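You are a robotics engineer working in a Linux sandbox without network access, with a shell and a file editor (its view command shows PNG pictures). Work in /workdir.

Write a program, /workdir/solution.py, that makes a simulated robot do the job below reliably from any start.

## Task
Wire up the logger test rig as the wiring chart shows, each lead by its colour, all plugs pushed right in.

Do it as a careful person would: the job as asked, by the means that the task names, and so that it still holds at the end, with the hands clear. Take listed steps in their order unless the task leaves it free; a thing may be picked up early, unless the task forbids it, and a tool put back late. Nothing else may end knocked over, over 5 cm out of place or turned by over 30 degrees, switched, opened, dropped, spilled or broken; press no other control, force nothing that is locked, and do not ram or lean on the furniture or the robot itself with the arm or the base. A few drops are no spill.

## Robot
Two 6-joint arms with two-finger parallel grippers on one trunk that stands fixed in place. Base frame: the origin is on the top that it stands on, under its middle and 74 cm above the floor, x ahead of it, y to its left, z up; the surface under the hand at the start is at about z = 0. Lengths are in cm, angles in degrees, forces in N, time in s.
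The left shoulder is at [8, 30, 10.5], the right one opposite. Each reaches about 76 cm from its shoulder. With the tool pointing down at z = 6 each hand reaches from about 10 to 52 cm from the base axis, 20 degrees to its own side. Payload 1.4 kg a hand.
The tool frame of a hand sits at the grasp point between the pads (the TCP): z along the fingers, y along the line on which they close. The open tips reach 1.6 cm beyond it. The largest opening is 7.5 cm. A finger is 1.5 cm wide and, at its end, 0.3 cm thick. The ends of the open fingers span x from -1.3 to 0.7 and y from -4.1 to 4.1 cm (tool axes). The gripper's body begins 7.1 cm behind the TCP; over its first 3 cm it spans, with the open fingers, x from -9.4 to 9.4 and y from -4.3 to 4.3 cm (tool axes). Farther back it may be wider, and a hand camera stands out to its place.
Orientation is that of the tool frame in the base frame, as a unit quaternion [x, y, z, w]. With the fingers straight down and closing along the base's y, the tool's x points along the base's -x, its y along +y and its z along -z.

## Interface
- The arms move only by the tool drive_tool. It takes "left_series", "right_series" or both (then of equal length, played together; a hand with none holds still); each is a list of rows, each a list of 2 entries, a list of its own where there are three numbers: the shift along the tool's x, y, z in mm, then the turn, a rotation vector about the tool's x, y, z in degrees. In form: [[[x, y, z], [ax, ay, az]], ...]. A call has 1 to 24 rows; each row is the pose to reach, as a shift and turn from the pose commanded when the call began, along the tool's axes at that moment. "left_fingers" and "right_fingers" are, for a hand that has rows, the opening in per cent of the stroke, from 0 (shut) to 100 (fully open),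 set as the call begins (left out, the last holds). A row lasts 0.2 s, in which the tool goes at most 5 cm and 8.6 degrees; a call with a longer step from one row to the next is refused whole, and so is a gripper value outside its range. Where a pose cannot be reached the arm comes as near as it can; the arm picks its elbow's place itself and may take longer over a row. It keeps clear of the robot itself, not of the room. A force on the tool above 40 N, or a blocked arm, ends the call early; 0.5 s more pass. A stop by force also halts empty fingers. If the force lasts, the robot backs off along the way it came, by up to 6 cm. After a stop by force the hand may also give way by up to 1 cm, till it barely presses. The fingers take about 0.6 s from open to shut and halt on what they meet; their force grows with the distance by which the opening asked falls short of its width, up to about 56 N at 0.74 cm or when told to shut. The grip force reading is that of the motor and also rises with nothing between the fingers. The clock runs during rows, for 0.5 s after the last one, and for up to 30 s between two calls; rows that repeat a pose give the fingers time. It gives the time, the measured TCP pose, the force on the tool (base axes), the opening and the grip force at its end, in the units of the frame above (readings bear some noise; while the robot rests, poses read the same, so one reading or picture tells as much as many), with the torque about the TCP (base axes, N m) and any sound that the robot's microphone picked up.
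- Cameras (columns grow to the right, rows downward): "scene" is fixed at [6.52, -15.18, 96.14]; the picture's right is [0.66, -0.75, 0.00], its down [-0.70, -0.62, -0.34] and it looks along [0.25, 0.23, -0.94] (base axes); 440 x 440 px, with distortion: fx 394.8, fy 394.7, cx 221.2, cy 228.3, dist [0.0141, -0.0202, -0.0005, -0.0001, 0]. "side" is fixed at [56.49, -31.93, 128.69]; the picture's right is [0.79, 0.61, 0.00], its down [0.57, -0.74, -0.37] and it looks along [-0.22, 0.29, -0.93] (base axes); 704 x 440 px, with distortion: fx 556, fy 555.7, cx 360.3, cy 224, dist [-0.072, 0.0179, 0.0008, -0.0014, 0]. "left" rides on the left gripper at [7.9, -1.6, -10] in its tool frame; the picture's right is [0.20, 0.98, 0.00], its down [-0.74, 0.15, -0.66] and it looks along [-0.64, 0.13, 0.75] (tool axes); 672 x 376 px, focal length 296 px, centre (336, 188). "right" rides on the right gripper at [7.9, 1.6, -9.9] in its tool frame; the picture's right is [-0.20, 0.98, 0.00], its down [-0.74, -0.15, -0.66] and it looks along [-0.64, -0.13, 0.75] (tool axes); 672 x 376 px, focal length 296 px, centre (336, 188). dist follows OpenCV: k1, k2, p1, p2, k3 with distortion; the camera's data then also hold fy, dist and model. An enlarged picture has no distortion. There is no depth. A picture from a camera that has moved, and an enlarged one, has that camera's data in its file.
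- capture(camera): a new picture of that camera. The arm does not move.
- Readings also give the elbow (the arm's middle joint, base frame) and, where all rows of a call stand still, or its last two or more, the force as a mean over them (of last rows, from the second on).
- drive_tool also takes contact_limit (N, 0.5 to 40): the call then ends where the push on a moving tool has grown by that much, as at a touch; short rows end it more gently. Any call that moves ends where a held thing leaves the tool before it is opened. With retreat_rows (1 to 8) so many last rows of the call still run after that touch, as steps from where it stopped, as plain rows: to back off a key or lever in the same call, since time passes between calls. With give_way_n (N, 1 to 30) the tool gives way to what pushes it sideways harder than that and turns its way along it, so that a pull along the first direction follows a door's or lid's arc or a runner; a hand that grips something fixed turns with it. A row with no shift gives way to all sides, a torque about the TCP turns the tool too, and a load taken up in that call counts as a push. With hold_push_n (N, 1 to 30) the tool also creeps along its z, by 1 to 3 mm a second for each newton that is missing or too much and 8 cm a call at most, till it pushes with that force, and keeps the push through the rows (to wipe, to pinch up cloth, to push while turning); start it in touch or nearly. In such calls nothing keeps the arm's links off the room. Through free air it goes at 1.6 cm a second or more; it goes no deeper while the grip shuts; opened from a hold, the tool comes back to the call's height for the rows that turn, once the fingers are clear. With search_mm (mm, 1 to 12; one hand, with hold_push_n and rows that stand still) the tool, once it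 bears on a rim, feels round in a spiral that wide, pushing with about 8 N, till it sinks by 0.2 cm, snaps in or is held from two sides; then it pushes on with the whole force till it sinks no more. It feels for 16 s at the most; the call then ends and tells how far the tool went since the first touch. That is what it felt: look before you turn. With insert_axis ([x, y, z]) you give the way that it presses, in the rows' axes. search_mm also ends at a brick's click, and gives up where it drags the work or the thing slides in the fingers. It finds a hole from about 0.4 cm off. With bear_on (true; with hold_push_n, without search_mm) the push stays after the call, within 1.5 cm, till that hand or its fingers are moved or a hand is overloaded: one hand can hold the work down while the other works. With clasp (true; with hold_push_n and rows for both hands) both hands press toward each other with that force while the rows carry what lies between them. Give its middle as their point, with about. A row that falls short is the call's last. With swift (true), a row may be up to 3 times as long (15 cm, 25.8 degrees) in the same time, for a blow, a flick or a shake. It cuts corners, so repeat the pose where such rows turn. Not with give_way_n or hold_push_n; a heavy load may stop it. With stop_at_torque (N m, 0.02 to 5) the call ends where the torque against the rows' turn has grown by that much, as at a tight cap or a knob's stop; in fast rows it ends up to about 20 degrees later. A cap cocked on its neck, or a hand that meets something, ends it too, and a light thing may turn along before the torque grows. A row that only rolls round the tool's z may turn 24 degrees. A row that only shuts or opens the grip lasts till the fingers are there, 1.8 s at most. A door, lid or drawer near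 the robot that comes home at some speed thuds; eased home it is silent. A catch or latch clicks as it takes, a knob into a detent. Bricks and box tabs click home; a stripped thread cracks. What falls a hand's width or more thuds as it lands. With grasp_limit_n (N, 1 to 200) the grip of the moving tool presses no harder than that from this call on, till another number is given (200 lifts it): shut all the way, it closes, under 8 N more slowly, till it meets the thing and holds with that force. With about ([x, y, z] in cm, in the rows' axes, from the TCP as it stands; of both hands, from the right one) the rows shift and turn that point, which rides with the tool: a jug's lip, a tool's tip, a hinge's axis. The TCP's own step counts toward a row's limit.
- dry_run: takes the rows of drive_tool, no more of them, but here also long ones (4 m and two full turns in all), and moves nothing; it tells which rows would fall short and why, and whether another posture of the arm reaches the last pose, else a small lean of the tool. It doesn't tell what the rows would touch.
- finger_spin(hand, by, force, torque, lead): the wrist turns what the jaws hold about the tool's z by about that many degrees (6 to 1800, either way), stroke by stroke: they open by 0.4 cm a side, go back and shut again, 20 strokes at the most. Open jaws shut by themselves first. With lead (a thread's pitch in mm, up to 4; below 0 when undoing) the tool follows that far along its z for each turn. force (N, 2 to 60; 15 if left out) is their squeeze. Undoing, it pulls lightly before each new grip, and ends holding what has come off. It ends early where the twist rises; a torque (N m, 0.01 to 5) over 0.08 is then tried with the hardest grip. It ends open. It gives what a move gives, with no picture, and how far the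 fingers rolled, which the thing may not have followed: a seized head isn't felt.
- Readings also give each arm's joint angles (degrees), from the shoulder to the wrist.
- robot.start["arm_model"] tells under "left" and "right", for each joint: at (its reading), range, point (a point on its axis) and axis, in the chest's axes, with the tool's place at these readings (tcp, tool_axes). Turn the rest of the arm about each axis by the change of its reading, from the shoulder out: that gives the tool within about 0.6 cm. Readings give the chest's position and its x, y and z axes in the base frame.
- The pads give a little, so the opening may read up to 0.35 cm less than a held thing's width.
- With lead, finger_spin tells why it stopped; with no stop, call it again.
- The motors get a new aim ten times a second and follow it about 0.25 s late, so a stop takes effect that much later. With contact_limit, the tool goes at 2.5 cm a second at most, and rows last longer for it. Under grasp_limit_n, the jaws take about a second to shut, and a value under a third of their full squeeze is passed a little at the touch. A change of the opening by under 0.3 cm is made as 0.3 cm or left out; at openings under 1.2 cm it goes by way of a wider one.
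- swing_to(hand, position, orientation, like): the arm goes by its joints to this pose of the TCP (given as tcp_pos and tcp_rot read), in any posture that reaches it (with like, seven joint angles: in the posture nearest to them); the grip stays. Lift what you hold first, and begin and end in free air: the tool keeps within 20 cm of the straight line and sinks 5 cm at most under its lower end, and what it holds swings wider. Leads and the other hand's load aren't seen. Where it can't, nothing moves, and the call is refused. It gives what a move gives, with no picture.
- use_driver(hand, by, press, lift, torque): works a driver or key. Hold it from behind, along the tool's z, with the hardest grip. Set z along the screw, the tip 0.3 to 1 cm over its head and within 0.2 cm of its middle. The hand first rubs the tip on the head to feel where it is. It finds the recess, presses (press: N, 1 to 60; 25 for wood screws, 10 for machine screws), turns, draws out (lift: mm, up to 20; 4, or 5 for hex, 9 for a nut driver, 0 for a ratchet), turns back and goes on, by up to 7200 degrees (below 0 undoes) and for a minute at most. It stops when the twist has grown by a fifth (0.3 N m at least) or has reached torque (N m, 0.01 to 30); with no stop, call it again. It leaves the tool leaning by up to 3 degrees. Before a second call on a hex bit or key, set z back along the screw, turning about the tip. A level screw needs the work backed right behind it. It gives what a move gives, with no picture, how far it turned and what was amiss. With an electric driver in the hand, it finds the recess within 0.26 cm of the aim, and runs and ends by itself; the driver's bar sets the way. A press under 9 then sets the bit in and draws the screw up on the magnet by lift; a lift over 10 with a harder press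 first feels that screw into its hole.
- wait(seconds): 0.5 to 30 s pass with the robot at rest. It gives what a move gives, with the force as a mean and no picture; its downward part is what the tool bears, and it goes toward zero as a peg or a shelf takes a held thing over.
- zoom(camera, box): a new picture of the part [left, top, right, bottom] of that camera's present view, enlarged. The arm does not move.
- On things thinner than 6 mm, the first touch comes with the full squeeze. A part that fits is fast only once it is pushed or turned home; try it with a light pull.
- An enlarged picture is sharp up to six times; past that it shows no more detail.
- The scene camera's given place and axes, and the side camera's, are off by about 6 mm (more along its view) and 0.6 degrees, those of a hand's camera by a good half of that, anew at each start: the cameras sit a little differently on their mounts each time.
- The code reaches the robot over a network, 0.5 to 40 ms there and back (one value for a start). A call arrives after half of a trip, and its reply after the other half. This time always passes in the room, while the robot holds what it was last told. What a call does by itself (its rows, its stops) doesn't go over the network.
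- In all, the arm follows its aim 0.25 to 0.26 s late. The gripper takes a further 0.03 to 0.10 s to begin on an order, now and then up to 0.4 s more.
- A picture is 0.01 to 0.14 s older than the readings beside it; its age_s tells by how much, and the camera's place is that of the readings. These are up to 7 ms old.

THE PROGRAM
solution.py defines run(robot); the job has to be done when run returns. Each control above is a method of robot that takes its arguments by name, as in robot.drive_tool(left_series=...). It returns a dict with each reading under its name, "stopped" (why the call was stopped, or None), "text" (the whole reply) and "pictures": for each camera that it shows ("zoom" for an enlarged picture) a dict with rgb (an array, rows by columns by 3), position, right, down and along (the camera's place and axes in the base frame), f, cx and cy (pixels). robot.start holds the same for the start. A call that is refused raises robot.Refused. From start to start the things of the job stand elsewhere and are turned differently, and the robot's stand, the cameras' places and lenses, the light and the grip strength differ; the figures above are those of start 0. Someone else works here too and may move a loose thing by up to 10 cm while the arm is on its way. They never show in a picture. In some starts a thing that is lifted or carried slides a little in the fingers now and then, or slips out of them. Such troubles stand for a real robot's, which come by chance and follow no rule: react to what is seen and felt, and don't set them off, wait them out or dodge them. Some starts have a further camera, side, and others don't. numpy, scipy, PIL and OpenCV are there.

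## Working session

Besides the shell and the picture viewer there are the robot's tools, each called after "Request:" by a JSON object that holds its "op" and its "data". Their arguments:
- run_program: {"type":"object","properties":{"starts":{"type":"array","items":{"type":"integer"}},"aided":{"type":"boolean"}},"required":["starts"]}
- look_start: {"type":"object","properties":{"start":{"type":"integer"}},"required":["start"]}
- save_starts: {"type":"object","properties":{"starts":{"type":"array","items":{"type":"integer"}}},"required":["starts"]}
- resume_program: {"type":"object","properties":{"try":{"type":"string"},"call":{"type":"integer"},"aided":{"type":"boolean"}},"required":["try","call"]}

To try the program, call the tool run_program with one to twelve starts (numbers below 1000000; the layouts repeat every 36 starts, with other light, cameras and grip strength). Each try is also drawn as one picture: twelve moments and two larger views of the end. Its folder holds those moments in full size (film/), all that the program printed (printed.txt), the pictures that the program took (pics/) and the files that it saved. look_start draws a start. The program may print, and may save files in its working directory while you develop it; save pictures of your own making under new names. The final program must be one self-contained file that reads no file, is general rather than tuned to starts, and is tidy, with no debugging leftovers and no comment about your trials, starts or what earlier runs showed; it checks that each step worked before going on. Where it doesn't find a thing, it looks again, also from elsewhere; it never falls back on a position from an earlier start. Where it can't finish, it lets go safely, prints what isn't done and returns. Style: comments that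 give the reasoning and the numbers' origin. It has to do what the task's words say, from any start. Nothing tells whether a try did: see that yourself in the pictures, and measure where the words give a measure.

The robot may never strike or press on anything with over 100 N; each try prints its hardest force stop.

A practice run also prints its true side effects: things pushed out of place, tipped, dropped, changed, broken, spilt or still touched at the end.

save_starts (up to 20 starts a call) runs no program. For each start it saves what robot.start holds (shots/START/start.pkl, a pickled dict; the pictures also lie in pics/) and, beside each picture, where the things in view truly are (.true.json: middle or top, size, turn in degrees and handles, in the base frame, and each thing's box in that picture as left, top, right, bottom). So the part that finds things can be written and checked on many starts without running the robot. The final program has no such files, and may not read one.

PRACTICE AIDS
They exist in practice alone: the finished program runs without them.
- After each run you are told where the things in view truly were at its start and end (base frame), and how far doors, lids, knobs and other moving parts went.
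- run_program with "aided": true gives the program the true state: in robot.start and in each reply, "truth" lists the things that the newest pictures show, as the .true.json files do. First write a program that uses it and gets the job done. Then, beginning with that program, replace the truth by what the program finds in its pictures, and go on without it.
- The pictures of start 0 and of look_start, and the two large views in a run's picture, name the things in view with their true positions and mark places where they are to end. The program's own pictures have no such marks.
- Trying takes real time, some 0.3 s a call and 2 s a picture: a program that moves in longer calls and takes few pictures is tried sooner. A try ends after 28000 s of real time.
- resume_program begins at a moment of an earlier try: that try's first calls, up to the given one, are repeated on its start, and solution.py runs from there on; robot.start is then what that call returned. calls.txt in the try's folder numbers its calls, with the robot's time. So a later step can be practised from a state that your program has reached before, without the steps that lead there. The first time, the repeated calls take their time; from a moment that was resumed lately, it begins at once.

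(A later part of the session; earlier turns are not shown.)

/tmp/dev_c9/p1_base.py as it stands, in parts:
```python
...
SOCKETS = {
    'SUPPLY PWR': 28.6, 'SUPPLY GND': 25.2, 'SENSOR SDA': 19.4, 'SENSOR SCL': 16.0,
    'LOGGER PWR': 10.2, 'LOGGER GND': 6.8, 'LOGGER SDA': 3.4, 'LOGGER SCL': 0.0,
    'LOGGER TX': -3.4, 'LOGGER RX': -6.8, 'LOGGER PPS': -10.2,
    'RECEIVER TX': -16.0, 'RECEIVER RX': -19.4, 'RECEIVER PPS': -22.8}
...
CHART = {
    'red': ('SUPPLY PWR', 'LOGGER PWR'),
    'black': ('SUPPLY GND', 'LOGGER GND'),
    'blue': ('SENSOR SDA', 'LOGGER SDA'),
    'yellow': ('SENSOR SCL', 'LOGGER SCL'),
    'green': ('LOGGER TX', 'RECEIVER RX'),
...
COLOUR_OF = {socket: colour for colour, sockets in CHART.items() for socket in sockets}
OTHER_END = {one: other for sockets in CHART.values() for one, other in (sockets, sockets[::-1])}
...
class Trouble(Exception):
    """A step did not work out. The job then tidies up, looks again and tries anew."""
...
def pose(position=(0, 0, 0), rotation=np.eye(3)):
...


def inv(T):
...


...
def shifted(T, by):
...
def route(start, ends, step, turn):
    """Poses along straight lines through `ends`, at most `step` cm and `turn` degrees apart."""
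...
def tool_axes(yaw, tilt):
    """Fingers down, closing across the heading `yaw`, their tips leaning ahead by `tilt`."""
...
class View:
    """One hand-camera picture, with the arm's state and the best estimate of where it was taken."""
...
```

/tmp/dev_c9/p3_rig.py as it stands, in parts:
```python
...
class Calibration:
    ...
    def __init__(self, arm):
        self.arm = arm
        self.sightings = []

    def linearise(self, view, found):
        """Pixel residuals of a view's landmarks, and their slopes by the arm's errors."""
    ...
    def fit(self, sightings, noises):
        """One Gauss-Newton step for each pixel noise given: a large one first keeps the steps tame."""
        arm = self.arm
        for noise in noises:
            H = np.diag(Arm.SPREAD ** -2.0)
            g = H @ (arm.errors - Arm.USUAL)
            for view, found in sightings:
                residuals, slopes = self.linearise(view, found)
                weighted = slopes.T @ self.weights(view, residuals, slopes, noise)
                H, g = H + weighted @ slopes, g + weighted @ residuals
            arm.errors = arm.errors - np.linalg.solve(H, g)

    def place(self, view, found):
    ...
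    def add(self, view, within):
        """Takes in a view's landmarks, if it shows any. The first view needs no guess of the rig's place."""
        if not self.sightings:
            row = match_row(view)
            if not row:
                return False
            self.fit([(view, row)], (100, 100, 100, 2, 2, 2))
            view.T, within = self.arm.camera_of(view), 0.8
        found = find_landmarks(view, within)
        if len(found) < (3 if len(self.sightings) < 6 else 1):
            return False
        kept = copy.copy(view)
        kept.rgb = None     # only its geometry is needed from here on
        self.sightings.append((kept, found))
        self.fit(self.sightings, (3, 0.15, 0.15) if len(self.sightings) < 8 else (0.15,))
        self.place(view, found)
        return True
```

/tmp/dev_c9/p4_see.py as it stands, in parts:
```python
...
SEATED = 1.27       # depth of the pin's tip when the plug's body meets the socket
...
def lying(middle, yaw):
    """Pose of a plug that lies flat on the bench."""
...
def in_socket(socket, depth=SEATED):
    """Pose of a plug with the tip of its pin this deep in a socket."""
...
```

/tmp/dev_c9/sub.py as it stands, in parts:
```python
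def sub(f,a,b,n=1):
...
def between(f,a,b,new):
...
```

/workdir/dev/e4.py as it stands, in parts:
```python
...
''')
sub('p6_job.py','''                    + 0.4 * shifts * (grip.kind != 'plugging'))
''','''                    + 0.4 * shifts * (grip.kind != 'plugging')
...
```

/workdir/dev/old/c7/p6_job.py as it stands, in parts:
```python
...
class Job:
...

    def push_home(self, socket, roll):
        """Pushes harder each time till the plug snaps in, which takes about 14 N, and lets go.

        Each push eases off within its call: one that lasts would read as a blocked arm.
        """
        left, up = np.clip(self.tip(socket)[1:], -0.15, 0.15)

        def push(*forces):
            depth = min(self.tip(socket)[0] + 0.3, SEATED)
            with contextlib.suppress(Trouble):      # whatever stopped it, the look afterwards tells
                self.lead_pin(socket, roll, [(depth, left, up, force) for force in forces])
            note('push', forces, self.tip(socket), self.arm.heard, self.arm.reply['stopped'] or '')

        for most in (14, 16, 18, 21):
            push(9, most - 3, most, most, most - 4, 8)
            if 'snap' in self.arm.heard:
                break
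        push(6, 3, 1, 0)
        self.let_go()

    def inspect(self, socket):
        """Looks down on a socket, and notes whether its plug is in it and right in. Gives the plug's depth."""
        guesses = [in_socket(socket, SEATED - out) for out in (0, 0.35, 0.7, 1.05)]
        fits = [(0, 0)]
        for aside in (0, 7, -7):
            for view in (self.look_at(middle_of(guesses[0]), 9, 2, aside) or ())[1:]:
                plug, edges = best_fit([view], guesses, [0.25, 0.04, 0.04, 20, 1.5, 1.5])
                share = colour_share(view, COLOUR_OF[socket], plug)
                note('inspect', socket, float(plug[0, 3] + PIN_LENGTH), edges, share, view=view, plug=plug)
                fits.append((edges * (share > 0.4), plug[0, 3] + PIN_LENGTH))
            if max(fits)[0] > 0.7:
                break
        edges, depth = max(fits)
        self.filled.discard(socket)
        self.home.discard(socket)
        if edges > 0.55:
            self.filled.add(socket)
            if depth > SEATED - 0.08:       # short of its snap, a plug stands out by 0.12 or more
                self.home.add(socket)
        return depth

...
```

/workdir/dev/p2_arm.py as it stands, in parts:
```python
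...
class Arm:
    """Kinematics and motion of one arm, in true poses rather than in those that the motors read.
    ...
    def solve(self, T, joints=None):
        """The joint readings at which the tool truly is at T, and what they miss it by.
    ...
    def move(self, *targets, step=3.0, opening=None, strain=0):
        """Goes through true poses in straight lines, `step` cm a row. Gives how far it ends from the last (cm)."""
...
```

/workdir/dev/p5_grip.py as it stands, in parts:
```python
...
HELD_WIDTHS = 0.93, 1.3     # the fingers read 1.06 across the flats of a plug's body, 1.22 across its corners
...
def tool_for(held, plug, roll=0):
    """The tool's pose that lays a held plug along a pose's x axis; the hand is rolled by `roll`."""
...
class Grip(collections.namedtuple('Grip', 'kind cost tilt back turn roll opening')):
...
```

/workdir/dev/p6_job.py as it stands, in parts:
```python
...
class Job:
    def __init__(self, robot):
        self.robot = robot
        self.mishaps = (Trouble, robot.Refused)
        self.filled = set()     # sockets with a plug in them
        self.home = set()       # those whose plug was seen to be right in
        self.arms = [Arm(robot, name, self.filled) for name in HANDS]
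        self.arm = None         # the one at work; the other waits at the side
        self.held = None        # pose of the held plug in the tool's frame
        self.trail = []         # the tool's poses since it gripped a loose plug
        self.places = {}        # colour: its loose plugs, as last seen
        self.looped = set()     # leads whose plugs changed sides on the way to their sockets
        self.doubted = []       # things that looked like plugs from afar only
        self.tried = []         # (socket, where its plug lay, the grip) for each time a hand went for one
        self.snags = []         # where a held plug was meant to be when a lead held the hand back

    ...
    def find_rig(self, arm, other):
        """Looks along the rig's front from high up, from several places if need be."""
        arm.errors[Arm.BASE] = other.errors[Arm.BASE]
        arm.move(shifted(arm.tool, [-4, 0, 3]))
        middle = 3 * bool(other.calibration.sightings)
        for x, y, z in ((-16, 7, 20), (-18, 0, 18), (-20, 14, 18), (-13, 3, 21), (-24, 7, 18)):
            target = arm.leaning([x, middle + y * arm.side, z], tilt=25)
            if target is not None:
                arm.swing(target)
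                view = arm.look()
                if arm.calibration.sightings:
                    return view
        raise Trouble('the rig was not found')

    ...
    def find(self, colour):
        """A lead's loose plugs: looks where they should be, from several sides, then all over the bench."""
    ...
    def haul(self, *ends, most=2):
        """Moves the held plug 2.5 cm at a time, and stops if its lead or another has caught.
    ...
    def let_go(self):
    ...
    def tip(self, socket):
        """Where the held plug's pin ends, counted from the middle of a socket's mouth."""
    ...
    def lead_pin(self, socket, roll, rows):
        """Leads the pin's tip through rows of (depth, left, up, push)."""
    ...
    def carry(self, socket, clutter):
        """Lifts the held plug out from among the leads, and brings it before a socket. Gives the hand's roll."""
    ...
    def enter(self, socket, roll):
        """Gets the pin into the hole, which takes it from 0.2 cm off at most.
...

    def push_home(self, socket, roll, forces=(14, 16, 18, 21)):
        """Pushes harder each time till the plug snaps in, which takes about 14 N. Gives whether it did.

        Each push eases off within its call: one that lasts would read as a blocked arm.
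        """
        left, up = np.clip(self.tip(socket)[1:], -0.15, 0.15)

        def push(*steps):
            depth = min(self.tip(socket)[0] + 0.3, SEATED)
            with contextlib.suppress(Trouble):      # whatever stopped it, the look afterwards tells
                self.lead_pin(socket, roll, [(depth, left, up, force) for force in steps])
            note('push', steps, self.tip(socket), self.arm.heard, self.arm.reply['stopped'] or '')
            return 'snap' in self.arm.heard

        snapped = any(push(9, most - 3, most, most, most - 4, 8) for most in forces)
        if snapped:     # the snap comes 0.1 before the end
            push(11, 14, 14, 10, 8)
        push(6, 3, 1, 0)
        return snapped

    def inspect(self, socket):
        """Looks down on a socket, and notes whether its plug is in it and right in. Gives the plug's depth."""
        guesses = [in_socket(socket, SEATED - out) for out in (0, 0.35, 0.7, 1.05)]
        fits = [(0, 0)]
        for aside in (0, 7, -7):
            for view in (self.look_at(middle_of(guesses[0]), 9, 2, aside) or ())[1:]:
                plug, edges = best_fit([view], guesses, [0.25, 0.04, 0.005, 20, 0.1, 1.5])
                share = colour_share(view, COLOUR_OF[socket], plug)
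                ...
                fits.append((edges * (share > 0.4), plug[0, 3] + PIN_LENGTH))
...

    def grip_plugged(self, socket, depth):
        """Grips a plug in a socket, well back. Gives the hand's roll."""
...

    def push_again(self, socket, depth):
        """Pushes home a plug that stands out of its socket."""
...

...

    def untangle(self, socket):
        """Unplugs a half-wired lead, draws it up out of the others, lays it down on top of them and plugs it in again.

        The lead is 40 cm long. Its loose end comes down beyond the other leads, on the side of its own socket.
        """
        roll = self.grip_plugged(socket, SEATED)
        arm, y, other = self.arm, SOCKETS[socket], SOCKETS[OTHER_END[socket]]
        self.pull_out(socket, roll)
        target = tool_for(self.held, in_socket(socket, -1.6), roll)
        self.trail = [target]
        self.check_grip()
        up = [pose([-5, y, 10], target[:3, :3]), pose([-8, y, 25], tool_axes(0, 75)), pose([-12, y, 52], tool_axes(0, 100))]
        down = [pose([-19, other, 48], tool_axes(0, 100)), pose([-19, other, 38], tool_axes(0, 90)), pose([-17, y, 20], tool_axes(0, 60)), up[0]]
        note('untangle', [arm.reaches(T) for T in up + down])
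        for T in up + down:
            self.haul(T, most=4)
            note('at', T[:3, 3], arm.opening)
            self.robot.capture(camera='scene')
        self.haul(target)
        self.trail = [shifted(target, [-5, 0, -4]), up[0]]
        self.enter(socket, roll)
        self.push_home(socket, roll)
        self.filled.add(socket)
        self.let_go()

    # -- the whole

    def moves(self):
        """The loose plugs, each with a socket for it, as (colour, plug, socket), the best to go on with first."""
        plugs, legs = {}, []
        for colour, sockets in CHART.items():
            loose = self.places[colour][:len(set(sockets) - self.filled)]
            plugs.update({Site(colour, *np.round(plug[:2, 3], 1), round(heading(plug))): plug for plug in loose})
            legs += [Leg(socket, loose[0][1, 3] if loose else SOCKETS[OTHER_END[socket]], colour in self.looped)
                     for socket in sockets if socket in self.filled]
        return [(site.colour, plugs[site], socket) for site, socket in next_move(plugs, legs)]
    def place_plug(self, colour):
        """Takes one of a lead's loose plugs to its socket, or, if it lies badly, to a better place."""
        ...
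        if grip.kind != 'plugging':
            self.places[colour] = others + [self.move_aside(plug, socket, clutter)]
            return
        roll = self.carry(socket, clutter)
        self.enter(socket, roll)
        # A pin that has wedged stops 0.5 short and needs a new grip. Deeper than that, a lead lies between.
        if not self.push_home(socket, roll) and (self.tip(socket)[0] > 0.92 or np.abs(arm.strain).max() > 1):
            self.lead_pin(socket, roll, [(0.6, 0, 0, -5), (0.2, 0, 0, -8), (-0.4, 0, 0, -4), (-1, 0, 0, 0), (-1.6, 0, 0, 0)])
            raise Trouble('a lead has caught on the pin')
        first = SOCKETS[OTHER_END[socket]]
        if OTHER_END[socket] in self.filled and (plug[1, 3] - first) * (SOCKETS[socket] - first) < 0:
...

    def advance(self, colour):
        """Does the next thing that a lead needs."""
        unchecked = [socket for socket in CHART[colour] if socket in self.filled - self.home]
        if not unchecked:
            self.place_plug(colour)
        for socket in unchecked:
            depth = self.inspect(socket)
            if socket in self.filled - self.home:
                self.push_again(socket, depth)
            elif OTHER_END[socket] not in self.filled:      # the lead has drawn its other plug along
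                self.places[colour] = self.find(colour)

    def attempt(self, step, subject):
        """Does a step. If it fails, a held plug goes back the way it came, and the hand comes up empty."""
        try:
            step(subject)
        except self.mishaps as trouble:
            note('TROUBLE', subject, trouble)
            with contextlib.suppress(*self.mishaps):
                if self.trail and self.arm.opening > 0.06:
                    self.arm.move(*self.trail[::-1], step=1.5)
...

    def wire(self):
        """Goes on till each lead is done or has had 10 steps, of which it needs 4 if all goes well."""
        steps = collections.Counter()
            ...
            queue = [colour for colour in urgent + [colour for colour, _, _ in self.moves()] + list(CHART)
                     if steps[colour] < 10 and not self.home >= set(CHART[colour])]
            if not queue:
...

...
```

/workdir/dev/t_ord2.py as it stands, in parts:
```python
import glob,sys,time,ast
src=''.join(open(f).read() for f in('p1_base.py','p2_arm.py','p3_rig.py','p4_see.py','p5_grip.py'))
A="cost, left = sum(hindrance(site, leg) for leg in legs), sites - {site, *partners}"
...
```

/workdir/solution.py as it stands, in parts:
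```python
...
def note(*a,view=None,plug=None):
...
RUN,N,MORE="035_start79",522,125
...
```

View /workdir/dev/v/a.png

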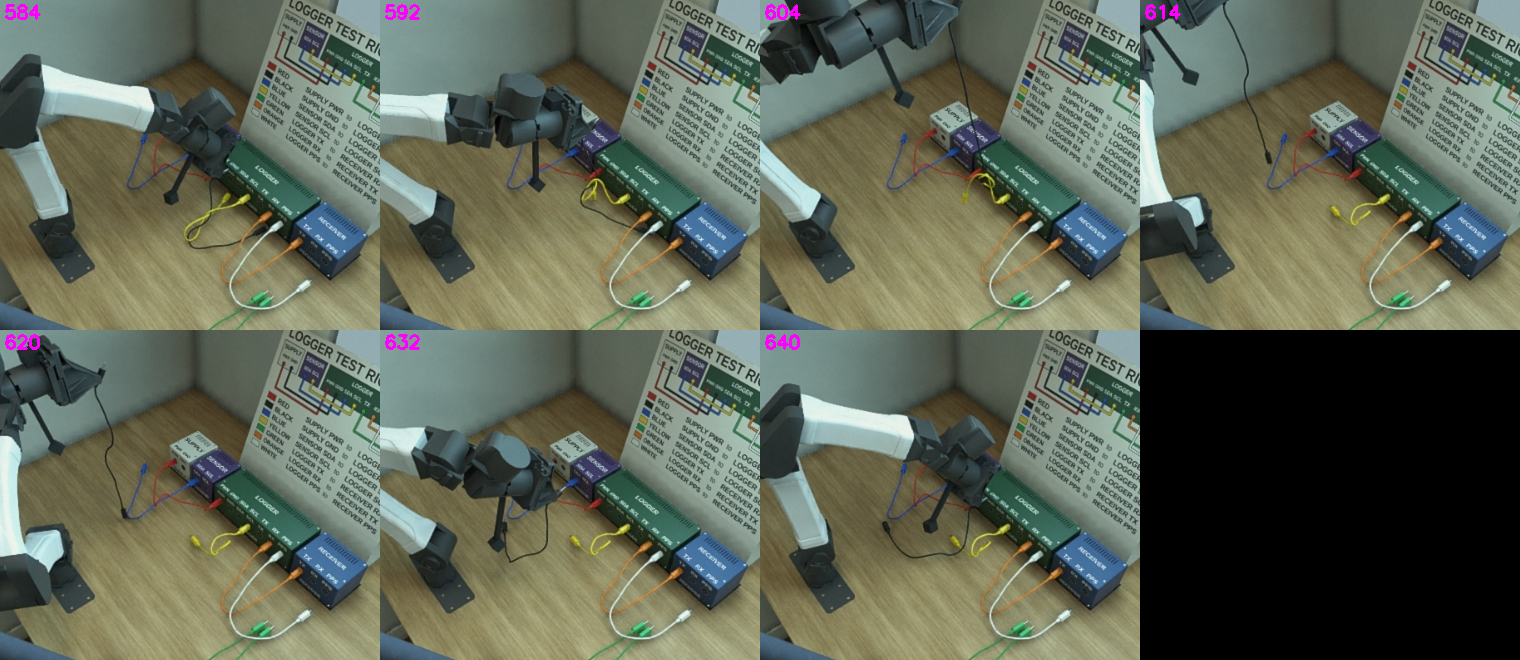

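```bash
cd /workdir/dev; cat > t_2nd.py <<'E'
import glob,re,collections,numpy as np
exec(open('p1_base.py').read())
n=0; C=collections.Counter()
for f in sorted(glob.glob('../runs/0[23]*_start*/notes.txt')):
    run=f.split('/')[2]
    if int(run[:3]) not in (27,28,29,30,34,35): continue
    filled=set(); L=open(f).read().split('\n'); seen=collections.defaultdict(list)
    for i,l in enumerate(L):
        w=l.split()
        if len(w)<2: continue
        if w[1]=='round': break
        if w[1]=='study': p=[float(x) for x in re.search(r'\[(.*?)\]',l)[1].split()]
        if w[1]=='way': cov=w[2]
        if w[1]=='inspect' and float(w[5])>.6: filled.add(w[2]+' '+w[3])
        if w[1]=='plan':
            s=w[2]+' '+w[3]; o=OTHER_END[s]
            res=next((m for m in L[i+1:] if re.search(' (TROUBLE|inspect|find) ',m)),'0 x').split()
            res='ok' if res[1]!='TROUBLE' else 'FAIL'
            if o in filled:
                wrong=-(p[1]-SOCKETS[o])*np.sign(SOCKETS[s]-SOCKETS[o])
                seen[s].append('%s%s w%.0f x%.0f c%.1f %s'%(w[5][:4],'*' if cov=='True' else '',wrong,p[0],float(w[-2]),res))
                C[w[5],cov,res]+=1
    for s,v in seen.items():
        n+=1
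        if len(v)>1 or 'plug* w' in v[0] and not 'w-' in v[0]: print(run,s,' | '.join(v[:7]))
print(n,sorted(C.items()))
E
python3 t_2nd.py
```

```text
027_start24 LOGGER GND body w-21 x-14 c1.6 ok | plug w-19 x-17 c1.1 ok
027_start27 LOGGER PPS cabl w-15 x-3 c3.3 FAIL | cabl w-17 x-3 c4.4 ok | plug w-10 x-3 c0.0 ok
027_start29 LOGGER TX body w5 x-6 c1.7 ok | plug w8 x-4 c0.2 ok
027_start31 SENSOR SCL cabl w-12 x-6 c2.2 ok | plug w-15 x-5 c1.4 ok
027_start31 SUPPLY GND cabl w10 x-4 c1.7 ok | plug w11 x-9 c0.7 ok
028_start0 LOGGER GND cabl w-24 x-2 c1.7 ok | plug w-19 x-6 c0.8 ok
028_start1 SUPPLY GND cabl w10 x-3 c2.5 ok | plug w9 x-10 c0.0 ok
028_start17 LOGGER SCL plug w-3 x-6 c2.5 FAIL | cabl w-4 x-7 c2.4 FAIL | body w-4 x-7 c3.0 FAIL | plug w-6 x-8 c2.6 FAIL | plug w-7 x-8 c2.8 ok
028_start2 LOGGER PWR cabl w-7 x-7 c1.8 ok | plug w-4 x-8 c0.0 ok
028_start33 LOGGER SCL plug w-4 x-5 c0.0 FAIL | plug w-5 x-4 c0.0 ok
028_start35 LOGGER PWR plug w-8 x-8 c0.6 FAIL | plug w-8 x-8 c0.7 ok
028_start6 LOGGER GND cabl w-20 x-13 c2.1 ok | plug w-22 x-18 c0.0 ok
029_start43 LOGGER SCL cabl w-7 x-3 c3.8 FAIL | cabl w-8 x-3 c4.9 FAIL | cabl w-8 x-3 c4.3 FAIL | cabl w-8 x-3 c6.2 FAIL | cabl w-7 x-2 c6.9 FAIL | cabl w-7 x-2 c8.8 FAIL | cabl w-7 x-2 c9.8 FAIL
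029_start46 LOGGER PWR cabl w-8 x-8 c1.8 ok | plug w-6 x-8 c0.5 ok
029_start53 LOGGER SCL plug w-3 x-6 c1.4 FAIL | plug w-3 x-6 c0.9 FAIL | cabl w-3 x-6 c1.9 ok | plug w-4 x-7 c1.9 FAIL | body w-4 x-7 c2.5 FAIL | plug w-4 x-6 c2.8 FAIL | cabl w-4 x-6 c3.5 FAIL
029_start57 LOGGER GND cabl w-25 x-2 c1.8 ok | plug w-21 x-5 c0.0 ok
029_start57 SUPPLY PWR cabl w-14 x-6 c1.9 ok | plug w-20 x-4 c0.0 ok
029_start58 LOGGER SCL cabl w-10 x-4 c3.0 FAIL | cabl w-10 x-4 c3.0 FAIL | plug w-11 x-4 c3.0 ok
029_start59 RECEIVER RX cabl w-18 x-2 c1.7 ok | plug w-15 x-3 c0.0 ok
029_start62 RECEIVER RX cabl w-20 x-3 c4.0 ok | plug w-16 x-3 c0.1 ok
030_start43 RECEIVER RX plug w-17 x-12 c0.1 FAIL | plug w-18 x-9 c2.9 FAIL | body w-17 x-11 c2.7 ok | plug w-20 x-11 c0.0 ok
030_start53 LOGGER SCL plug w7 x-9 c1.2 FAIL | cabl w7 x-9 c2.2 FAIL | plug w8 x-10 c1.4 ok
030_start58 LOGGER SCL cabl w-10 x-4 c2.8 ok | plug w-14 x-5 c2.0 ok
034_start103 LOGGER TX plug* w6 x-4 c0.6 ok
034_start103 SENSOR SCL cabl* w-12 x-6 c1.9 ok | plug* w-15 x-5 c0.5 ok
034_start103 SUPPLY GND cabl* w10 x-4 c2.3 FAIL | plug* w10 x-4 c2.0 ok
034_start104 RECEIVER TX plug* w7 x-5 c0.0 ok
034_start104 SUPPLY GND plug* w2 x-4 c2.5 FAIL | cabl* w1 x-2 c3.9 FAIL | cabl* w1 x-4 c4.4 FAIL | cabl* w1 x-3 c6.2 ok | plug* w4 x-9 c2.2 FAIL | plug* w4 x-7 c0.6 ok
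034_start104 LOGGER SDA plug* w19 x0 c0.0 ok
034_start79 SUPPLY GND cabl* w16 x-3 c3.1 ok | plug* w17 x-12 c0.9 FAIL | plug* w17 x-12 c0.1 ok
034_start82 LOGGER PWR plug* w-8 x-8 c1.1 FAIL | plug* w-8 x-7 c1.2 FAIL | body* w-8 x-7 c1.7 ok | plug* w-6 x-8 c1.8 FAIL | plug* w-6 x-7 c2.2 ok
034_start82 LOGGER SDA plug* w18 x-7 c0.0 ok
034_start88 LOGGER SDA plug* w11 x-4 c0.0 ok
034_start89 LOGGER SDA plug* w17 x2 c0.1 ok
034_start90 LOGGER SDA plug* w10 x-5 c0.0 ok
034_start90 SUPPLY GND plug* w9 x-7 c0.4 ok
034_start90 LOGGER TX plug* w7 x-14 c0.0 ok
034_start94 LOGGER SCL cabl* w-6 x-5 c3.2 FAIL | cabl* w-6 x-3 c3.4 ok | plug* w-8 x-4 c1.9 FAIL | cabl* w-8 x-4 c2.9 FAIL | cabl* w-7 x-3 c5.0 ok | cabl* w-9 x-4 c3.6 ok
034_start95 SUPPLY GND plug* w3 x-4 c1.3 ok
034_start95 LOGGER SDA plug* w19 x-0 c0.0 ok
034_start96 LOGGER SDA plug* w14 x-9 c0.0 ok
034_start99 LOGGER PPS cabl* w-15 x-3 c2.5 ok | plug* w-10 x-3 c0.0 ok
034_start99 RECEIVER TX plug* w6 x-7 c0.5 ok
034_start99 SUPPLY GND plug* w3 x-4 c0.3 ok
034_start99 LOGGER SDA plug* w18 x-6 c0.0 ok
035_start109 LOGGER SDA plug* w12 x-7 c0.0 ok
035_start113 LOGGER SCL body* w-3 x-4 c1.8 ok | plug* w-6 x-4 c0.0 ok
035_start113 SUPPLY PWR plug* w-13 x-6 c0.7 FAIL | plug* w-13 x-6 c1.5 FAIL | body* w-13 x-6 c1.8 ok | plug* w-10 x-6 c0.0 ok
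035_start113 LOGGER SDA plug* w14 x-9 c0.0 ok
035_start115 LOGGER SCL body* w-11 x-4 c1.9 ok | plug* w-13 x-7 c0.0 ok
035_start115 LOGGER SDA plug* w16 x-6 c0.0 ok
035_start115 RECEIVER PPS plug* w-10 x-7 c1.7 FAIL | plug* w-10 x-10 c0.3 ok
035_start118 LOGGER GND body* w-21 x-13 c1.6 ok | body* w-21 x-16 c2.2 ok | plug w-23 x-18 c0.1 ok
035_start118 LOGGER SDA plug* w19 x-7 c0.0 ok
035_start121 LOGGER SDA plug* w18 x0 c0.0 ok
035_start125 LOGGER SDA plug* w17 x2 c0.1 ok
035_start130 SUPPLY GND plug* w9 x-7 c0.6 ok
035_start132 LOGGER SDA plug* w14 x-9 c0.0 ok
035_start135 LOGGER PPS cabl* w-15 x-3 c2.4 ok | plug* w-12 x-3 c0.0 ok
035_start135 RECEIVER TX plug* w6 x-6 c0.7 ok
035_start135 SUPPLY GND plug* w3 x-4 c0.2 ok
035_start135 LOGGER SDA plug* w18 x-6 c0.2 ok
035_start139 SENSOR SCL cabl* w-12 x-6 c2.1 ok | plug* w-17 x-5 c0.1 ok
035_start139 SUPPLY GND plug* w10 x-4 c2.2 ok
035_start140 RECEIVER TX plug* w7 x-5 c0.0 ok
035_start140 SUPPLY GND plug* w2 x-4 c1.8 FAIL | body* w2 x-5 c2.5 ok | plug* w1 x-13 c1.9 ok
035_start140 LOGGER SDA plug* w19 x0 c0.0 ok
035_start79 SUPPLY GND cabl* w14 x-3 c2.7 FAIL | cabl* w14 x-3 c3.8 FAIL | plug* w18 x-5 c2.6 ok
035_start79 RECEIVER PPS plug* w-1 x-9 c1.3 FAIL | plug* w-2 x-8 c1.4 FAIL | cabl w-2 x-8 c2.3 FAIL | plug* w-2 x-7 c2.8 FAIL | cabl* w-3 x-7 c3.6 FAIL | plug* w-4 x-8 c1.3 FAIL | plug* w-4 x-8 c2.0 FAIL
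035_start79 LOGGER SDA plug* w16 x-6 c0.0 ok
411 [(('body', '0.00', 'FAIL'), 1), (('body', '0.02', 'ok'), 1), (('body', '0.03', 'ok'), 1), (('body', '0.14', 'FAIL'), 1), (('body', '1.36', 'ok'), 1), (('body', 'True', 'ok'), 7), (('cable', '0.00', 'FAIL'), 5), (('cable', '0.00', 'ok'), 9), (('cable', '0.01', 'FAIL'), 1), (('cable', '0.02', 'FAIL'), 2), (('cable', '0.02', 'ok'), 3), (('cable', '0.03', 'FAIL'), 1), (('cable', '0.05', 'FAIL'), 1), (('cable', '0.14', 'ok'), 1), (('cable', '0.35', 'FAIL'), 1), (('cable', '0.39', 'FAIL'), 1), (('cable', '1.49', 'FAIL'), 1), (('cable', '1.90', 'ok'), 1), (('cable', 'False', 'FAIL'), 1), (('cable', 'True', 'FAIL'), 8), (('cable', 'True', 'ok'), 9), (('plugging', '0.00', 'FAIL'), 7), (('plugging', '0.00', 'ok'), 210), (('plugging', '0.02', 'FAIL'), 2), (('plugging', '0.02', 'ok'), 4), (('plugging', '0.03', 'ok'), 10), (('plugging', '0.04', 'ok'), 1), (('plugging', '0.05', 'ok'), 1), (('plugging', '0.08', 'ok'), 1), (('plugging', '0.13', 'ok'), 1), (('plugging', '0.24', 'ok'), 1), (('plugging', '0.27', 'ok'), 1), (('plugging', '0.34', 'ok'), 1), (('plugging', '0.35', 'ok'), 1), (('plugging', '0.36', 'ok'), 1), (('plugging', '0.47', 'ok'), 1), (('plugging', '0.63', 'ok'), 1), (('plugging', '0.98', 'ok'), 1), (('plugging', '0.99', 'ok'), 1), (('plugging', '1.26', 'FAIL'), 1), (('plugging', '1.29', 'ok'), 1), (('plugging', '1.31', 'ok'), 1), (('plugging', '1.62', 'FAIL'), 1), (('plugging', '2.06', 'ok'), 1), (('plugging', '2.11', 'ok'), 1), (('plugging', '2.16', 'ok'), 1), (('plugging', '2.55', 'FAIL'), 1), (('plugging', 'False', 'ok'), 43), (('plugging', 'True', 'FAIL'), 18), (('plugging', 'True', 'ok'), 121)]
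```

```bash
cd /workdir/dev; python3 - <<'E'
from sub import *
f='p6_job.py'
between(f,"    def push_home(","    def inspect(",'''    def push_home(self, socket, roll):
        """Pushes harder each time till the plug snaps in, which takes about 14 N. Gives whether it did.

        Each push eases off within its call: one that lasts would read as a blocked arm.
        """
        left, up = np.clip(self.tip(socket)[1:], -0.15, 0.15)

        def push(*steps):
            depth = min(self.tip(socket)[0] + 0.3, SEATED)
            with contextlib.suppress(Trouble):      # whatever stopped it, the look afterwards tells
                self.lead_pin(socket, roll, [(depth, left, up, force) for force in steps])
            note('push', steps, self.tip(socket), self.arm.heard, self.arm.reply['stopped'] or '')

        for most in (14, 16, 18):
            push(9, most - 3, most, most, most - 4, 8)
            snapped = 'snap' in self.arm.heard
            # Deeper than 1.42 the plug is home already, or it slides in the fingers, or the whole rig gives way.
            if snapped or self.tip(socket)[0] > 1.42 or self.arm.opening < HELD_WIDTHS[0]:
                break
        if snapped:     # the snap comes 0.1 before the end
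            push(11, 14, 14, 10, 8)
        elif most > 14 or self.tip(socket)[0] > 1.6:
            for arm in self.arms:
                arm.calibration.loosen()
        push(6, 3, 1, 0)
        return snapped

    def plug_in(self, socket, roll):
        """Puts the held plug into the socket before it, and lets go."""
        self.enter(socket, roll)
        self.filled.add(socket)     # whatever happens from here on, a look at the socket comes next
        # A pin that has wedged stops 0.5 short and needs a new grip. Deeper than that, a lead lies between.
        if not self.push_home(socket, roll) and (self.tip(socket)[0] > 0.92 or np.abs(self.arm.strain).max() > 1):
            self.pull_out(socket, roll)
            raise Trouble('a lead has caught on the pin')
        self.let_go()

    def pull_out(self, socket, roll):
        """Pulls harder each time till the held plug comes out of its socket, which takes 5 to 8 N."""
        for most in (5, 8, 11):
            pulls = [(0.8, 0, 0, -most / 2), (0.7, 0, 0, -most), (0.6, 0, 0, -most), (-0.5, 0, 0, -2)]
            depth = self.lead_pin(socket, roll, pulls + [(-1.6, 0, 0, 0)] * 2)[0]
            note('pull', most, float(depth), self.arm.heard, self.arm.opening)
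            if depth < -0.5:
                return
        raise Trouble('the plug does not come out')

''')
between(f,"    def push_again(","    # -- the whole",'''    def untangle(self, socket):
        """Unplugs a half-wired lead, draws it up out of the others, lays it on top of them and plugs it in again.

        The lead is 40 cm long. To get that high, the hand has to lean back till its fingers are level.
        """
        colour, y, other = COLOUR_OF[socket], SOCKETS[socket], SOCKETS[OTHER_END[socket]]
        roll = self.grip_plugged(socket, SEATED)
        target = tool_for(self.held, in_socket(socket, -1.6), roll)
        above = shifted(target, [0, 0, 4])
        # The loose end is to land beyond the other leads, and toward its own socket.
        for x, share in itertools.product((-19, -16, -13), (1, 0.7, 0.4)):
            landing = y + share * (other - y)
            way = [above, *(pose(position, tool_axes(0, tilt)) for position, tilt in (
                ([-8, y, 25], 75), ([-11, y, 51], 100), ([x, landing, 48], 100),
                ([x, landing, 38], 85), ([x + 2, y, 20], 55))), above]
            if all(map(self.arm.reaches, route(target, way, 8, 30))):
                break
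        else:
            raise Trouble('the arm cannot lift the lead clear')
        note('untangle', socket, x, share)
        self.home.discard(socket)
        self.pull_out(socket, roll)
        self.trail = [shifted(target, [-2, 0, 0])]
        try:
            self.haul(*way, target, most=4)     # 6 N, a little less than pulls other plugs out
            self.places[colour] = [lying([x, landing], 0)]
        except Caught:
            note('knotted')
            self.arm.move(*self.trail[:0:-1], target, step=1.5)
        del self.trail[1:]
        self.filled.discard(socket)
        self.looped.discard(colour)
        self.plug_in(socket, roll)

''')
sub(f,'''        roll = self.carry(socket, clutter)
        self.enter(socket, roll)
''','''        self.plug_in(socket, self.carry(socket, clutter))
''')
between(f,"        # A pin that has wedged stops 0.5 short and needs a new grip. Deeper than that, a lead lies between.\n        if not self.push_home(socket, roll) and (self.tip(socket)[0] > 0.92 or np.abs(arm.strain)","        first = SOCKETS","")
sub(f,'''        self.places[colour] = others
        self.filled.add(socket)
        self.let_go()
''','''        self.places[colour], self.failures[colour] = others, 0
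''')
between(f,"    def advance(","    def attempt(",'''    def advance(self, colour):
        """Does the next thing that a lead needs."""
        plugged = [socket for socket in CHART[colour] if socket in self.filled]
        unchecked = [socket for socket in plugged if socket not in self.home]
        for socket in unchecked:
            depth = self.inspect(socket)
            if socket in self.filled - self.home:
                self.push_home(socket, self.grip_plugged(socket, depth))
                self.let_go()
            elif OTHER_END[socket] not in self.filled:      # the lead has drawn its other plug along
                self.places[colour] = self.find(colour)
        if unchecked:
            return
        if plugged and self.failures[colour] >= 2:
            self.failures[colour] = -1      # it gets three tries before the next time
            self.untangle(plugged[0])
        else:
            self.place_plug(colour)

''')
sub(f,'''            note('TROUBLE', subject, trouble)
''','''            note('TROUBLE', subject, trouble)
            self.failures[subject] += 1
''')
sub(f,'''        self.snags = []  ''','''        self.failures = collections.Counter()       # colour: failed steps since one of its plugs went in
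        self.snags = []  ''')
sub(f,"has had 10 steps","has had 12 steps"); sub(f,"steps[colour] < 10","steps[colour] < 12")
f='p3_rig.py'
sub(f,'''        self.sightings = []

''','''        self.count = 0          # of all views taken in
        self.sightings = []     # those since the rig last may have moved
        self.prior = Arm.USUAL, np.diag(Arm.SPREAD ** -2.0)     # what was known before them: errors, inverse covariance
        self.information = self.prior[1]

''')
sub(f,'''            H = np.diag(Arm.SPREAD ** -2.0)
            g = H @ (arm.errors - Arm.USUAL)
''','''            expected, H = self.prior
            g = H @ (arm.errors - expected)
''')
sub(f,'''            arm.errors = arm.errors - np.linalg.solve(H, g)
''','''            arm.errors, self.information = arm.errors - np.linalg.solve(H, g), H

    def loosen(self):
        """The rig slides under a push of some 17 N. After one, its place is in doubt by 0.5 cm and 1 degree."""
        x, y = np.radians(self.arm.errors[:2])      # how the robot's place changes as the rig turns
        motions = np.zeros((3, len(Arm.USUAL)))
        motions[:, [0, 1, 5]] = [0.5, 0, 0], [0, 0.2, 0], [-y, x, 1]
        self.prior = self.arm.errors, np.linalg.inv(np.linalg.inv(self.information) + motions.T @ motions)
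        self.sightings, self.information = [], self.prior[1]
''')
sub(f,"        if not self.sightings:\n","        if not self.count:\n")
sub(f,"(3 if len(self.sightings) < 6 else 1)","(3 if self.count < 6 else 1)")
sub(f,"        self.sightings.append((kept, found))\n","        self.sightings.append((kept, found))\n        self.count += 1\n")
sub('p6_job.py',"calibration.sightings","calibration.count",2)
E
cat > sw.sh <<'E'
#!/bin/bash
# sw.sh RUN N MORE 'code': replays N calls with that run's own program, then goes on with the present one
cd /workdir/dev; cat p1_base.py p2_arm.py p3_rig.py p4_see.py p5_grip.py p6_job.py > new_src.py
cp ../runs/$1/solution.py ../solution.py
printf '\nRUN,N,MORE,CODE="%s",%s,%s,"""%s"""\n' "$1" "$2" "$3" "${4:-pass}" >> ../solution.py; cat switch.py >> ../solution.py
E
chmod +x sw.sh; cat > switch.py <<'E'
class _Switch(BaseException): pass
_old=_run
def _run(robot):
    import gc
    try: _old(robot)
    except _Switch as e:
        robot.log[N:]=[]
        job=[o for o in gc.get_objects() if type(o).__name__=='Job'][0]
        exec(open('/workdir/dev/new_src.py').read(),globals()); globals()['_vinit']=View.__init__; View.__init__=_v
        job.__class__=Job; job.mishaps=(Trouble,robot.Refused); job.failures=collections.Counter()
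        for k in('snags','doubted'): job.__dict__.setdefault(k,[])
        job.tried=[(s,p,Grip(*g)) for s,p,g in job.tried]
        for a in job.arms:
            a.__class__=Arm; a.limits[2,0]=18; c=a.calibration; c.__class__=Calibration; a.__dict__.setdefault('margin',0)
            if not hasattr(c,'count'): c.count=len(c.sightings); c.prior=Arm.USUAL,np.diag(Arm.SPREAD**-2.0); c.fit(c.sightings,(.15,))
        note('SWITCH'); exec(CODE); job.survey=lambda:None; globals()['Job']=lambda r:job; run(robot)
_run2=run
def run(robot):
    import pickle
    D=pickle.load(open('/workdir/runs/%s/log.pkl'%RUN,'rb'))
    class Fake:
        start,Refused,n,switched=D['start'],robot.Refused,0,False
        def __getattr__(s,name):
            def call(**kw):
                if Fake.n==N and not Fake.switched: Fake.switched=True; raise _Switch()
                Fake.n+=1
                if Fake.n>N:
                    if Fake.n>N+MORE: raise SystemError('enough')
                    return getattr(robot,name)(**kw)
                nm,k,r=D['log'][Fake.n-1]
                assert nm==name,('mismatch',Fake.n,nm,name)
                if isinstance(r,str): raise robot.Refused(r)
                return dict(r,pictures={c:dict(p,rgb=cv2.imdecode(p['rgb'],1)) for c,p in r['pictures'].items()})
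            return call
    _run2(Fake())
E
for r in 028_start17 029_start43 029_start53 034_start104 034_start82 034_start94 035_start113; do echo $r; grep "TROUBLE\| find " ../runs/$r/notes.txt | awk '/TROUBLE/{t=$0; next} t{print "  " substr(t,1,60), "-> find at", $1; t=""}' | head -5; done
```

```text
028_start17
  747 TROUBLE yellow a lead has caught on the pin -> find at 753
  775 TROUBLE yellow the fingers did not close on the plug alo -> find at 780
  807 TROUBLE yellow a lead has caught -> find at 813
  840 TROUBLE yellow a lead has caught -> find at 846
029_start43
  644 TROUBLE white the plug was not where it had been seen -> find at 647
  662 TROUBLE white the plug was not where it had been seen -> find at 665
  683 TROUBLE white the plug was not where it had been seen -> find at 686
  704 TROUBLE white the plug was not where it had been seen -> find at 707
  722 TROUBLE white the plug was not where it had been seen -> find at 725
029_start53
  737 TROUBLE yellow a lead has caught -> find at 744
  775 TROUBLE yellow a lead has caught -> find at 781
  842 TROUBLE yellow a lead has caught -> find at 848
  871 TROUBLE yellow a lead has caught -> find at 877
  909 TROUBLE yellow a lead has caught -> find at 915
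034_start104
  676 TROUBLE black the plug is not seen clearly in the finger -> find at 682
  707 TROUBLE black the fingers did not close on the plug alon -> find at 713
  729 TROUBLE black the plug has moved -> find at 734
  794 TROUBLE black the fingers did not close on the plug alon -> find at 799
  811 TROUBLE black the plug was not where it had been seen -> find at 814
034_start82
  659 TROUBLE red something holds the hand off -> find at 664
  704 TROUBLE red a lead has caught -> find at 711
  761 TROUBLE red something holds the hand off -> find at 766
034_start94
  418 TROUBLE yellow a lead has caught -> find at 425
  779 TROUBLE yellow a lead has caught -> find at 785
  839 TROUBLE yellow the fingers did not close on the plug alo -> find at 844
  869 TROUBLE yellow a lead has caught -> find at 875
035_start113
  411 TROUBLE red the plug is not seen clearly in the fingers -> find at 417
  443 TROUBLE red the plug is not seen clearly in the fingers -> find at 449
```

```bash
cd /workdir/dev; ls; wc -l p*.py; cat mk.sh sw.sh sm.sh
```

```text
L.py
build.sh
cal0.pkl
cal12.pkl
cal5.pkl
dryxy.pkl
e1.py
e2.py
e3.py
e4.py
ed.py
errmodel.py
errmodel2.py
errmodel_g.py
feat.pkl
geo.py
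ins.pkl
kin.py
lg.py
mk.sh
mkr.sh
mont.py
nt.sh
old
ortho.py
p1_base.py
p2_arm.py
p3_rig.py
p4_see.py
p5_grip.py
p6_job.py
plane0.pkl
plane12.pkl
plane5.pkl
rec.py
replay.py
res.pkl
sc.py
sfm.py
sfm0.pkl
sfm0b.pkl
sfm12.pkl
sfm12b.pkl
sfm5.pkl
sfm5b.pkl
show.py
sift_ba.py
sm.sh
sub.py
sv_13.pkl
sv_17.pkl
sv_20.pkl
sv_26.pkl
sv_29.pkl
sv_33.pkl
sv_34.pkl
sv_4.pkl
sv_7.pkl
sw.sh
switch.py
t_2nd.py
t_b.py
t_blk.py
t_c.py
t_cal.py
t_cl.py
t_col.py
t_dims.py
t_dims2.py
t_dry.py
t_dry2.py
t_dry3.py
t_enc.py
t_f.py
t_f2.py
t_far.py
t_fric.py
t_g.py
t_geo.py
t_h.py
t_hi.py
t_ik.py
t_ins.py
t_ins2.py
t_k.py
t_lp.py
t_m.py
t_ns.py
t_oor.py
t_ord.py
t_ord2.py
t_p.py
t_part.py
t_push.py
t_q.py
t_r.py
t_res.py
t_res2.py
t_sink.py
t_slip.py
t_sp.py
t_str.py
t_way.py
tab.py
trueposes.pkl
v
x1.py
x10.py
x11.py
x2.py
x3.py
x4.py
x5.py
x6.py
x7.py
x8.py
x9.py
   174 p1_base.py
   254 p2_arm.py
   209 p3_rig.py
   408 p4_see.py
   288 p5_grip.py
   573 p6_job.py
  1906 total
#!/bin/bash
cd /workdir/dev; ./build.sh p1_base.py p2_arm.py p3_rig.py p4_see.py p5_grip.py p6_job.py rec.py; python3 -m pyflakes ../solution.py 2>/dev/null; python3 -c "import ast;ast.parse(open('/workdir/solution.py').read())"
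#!/bin/bash
# sw.sh RUN N MORE 'code': replays N calls with that run's own program, then goes on with the present one
cd /workdir/dev; cat p1_base.py p2_arm.py p3_rig.py p4_see.py p5_grip.py p6_job.py > new_src.py
cp ../runs/$1/solution.py ../solution.py
printf '\nRUN,N,MORE,CODE="%s",%s,%s,"""%s"""\n' "$1" "$2" "$3" "${4:-pass}" >> ../solution.py; cat switch.py >> ../solution.py
#!/bin/bash
# sm.sh RUN: short summary of each start
for d in ../runs/$1_start*; do echo "== $(basename $d) $(tail -1 $d/printed.txt | cut -c1-150)"; 
awk '/ plan /{ if ($(NF-1)>2.0 || $0 !~ /plugging/) print; next } / TROUBLE | aside /{print; next} / round /{if ($3!=14) print; next} / lag /{ if ($3>1.5) print; next } / tap /{ t++; if (t>1) extra++; next } / closed /{t=0} / push .*snap/{s++} / push .*stopped/{print} / push \(9, 18/{print} / inspect /{ if ($6>0.55 && $5<1.25) print} END {print "extra taps", extra+0, "snaps", s}' $d/notes.txt | sed -e 's/  */ /g; s/\[ /[/g; s/ \]/]/g' | cut -c1-110 | head -${2:-25}; done
```

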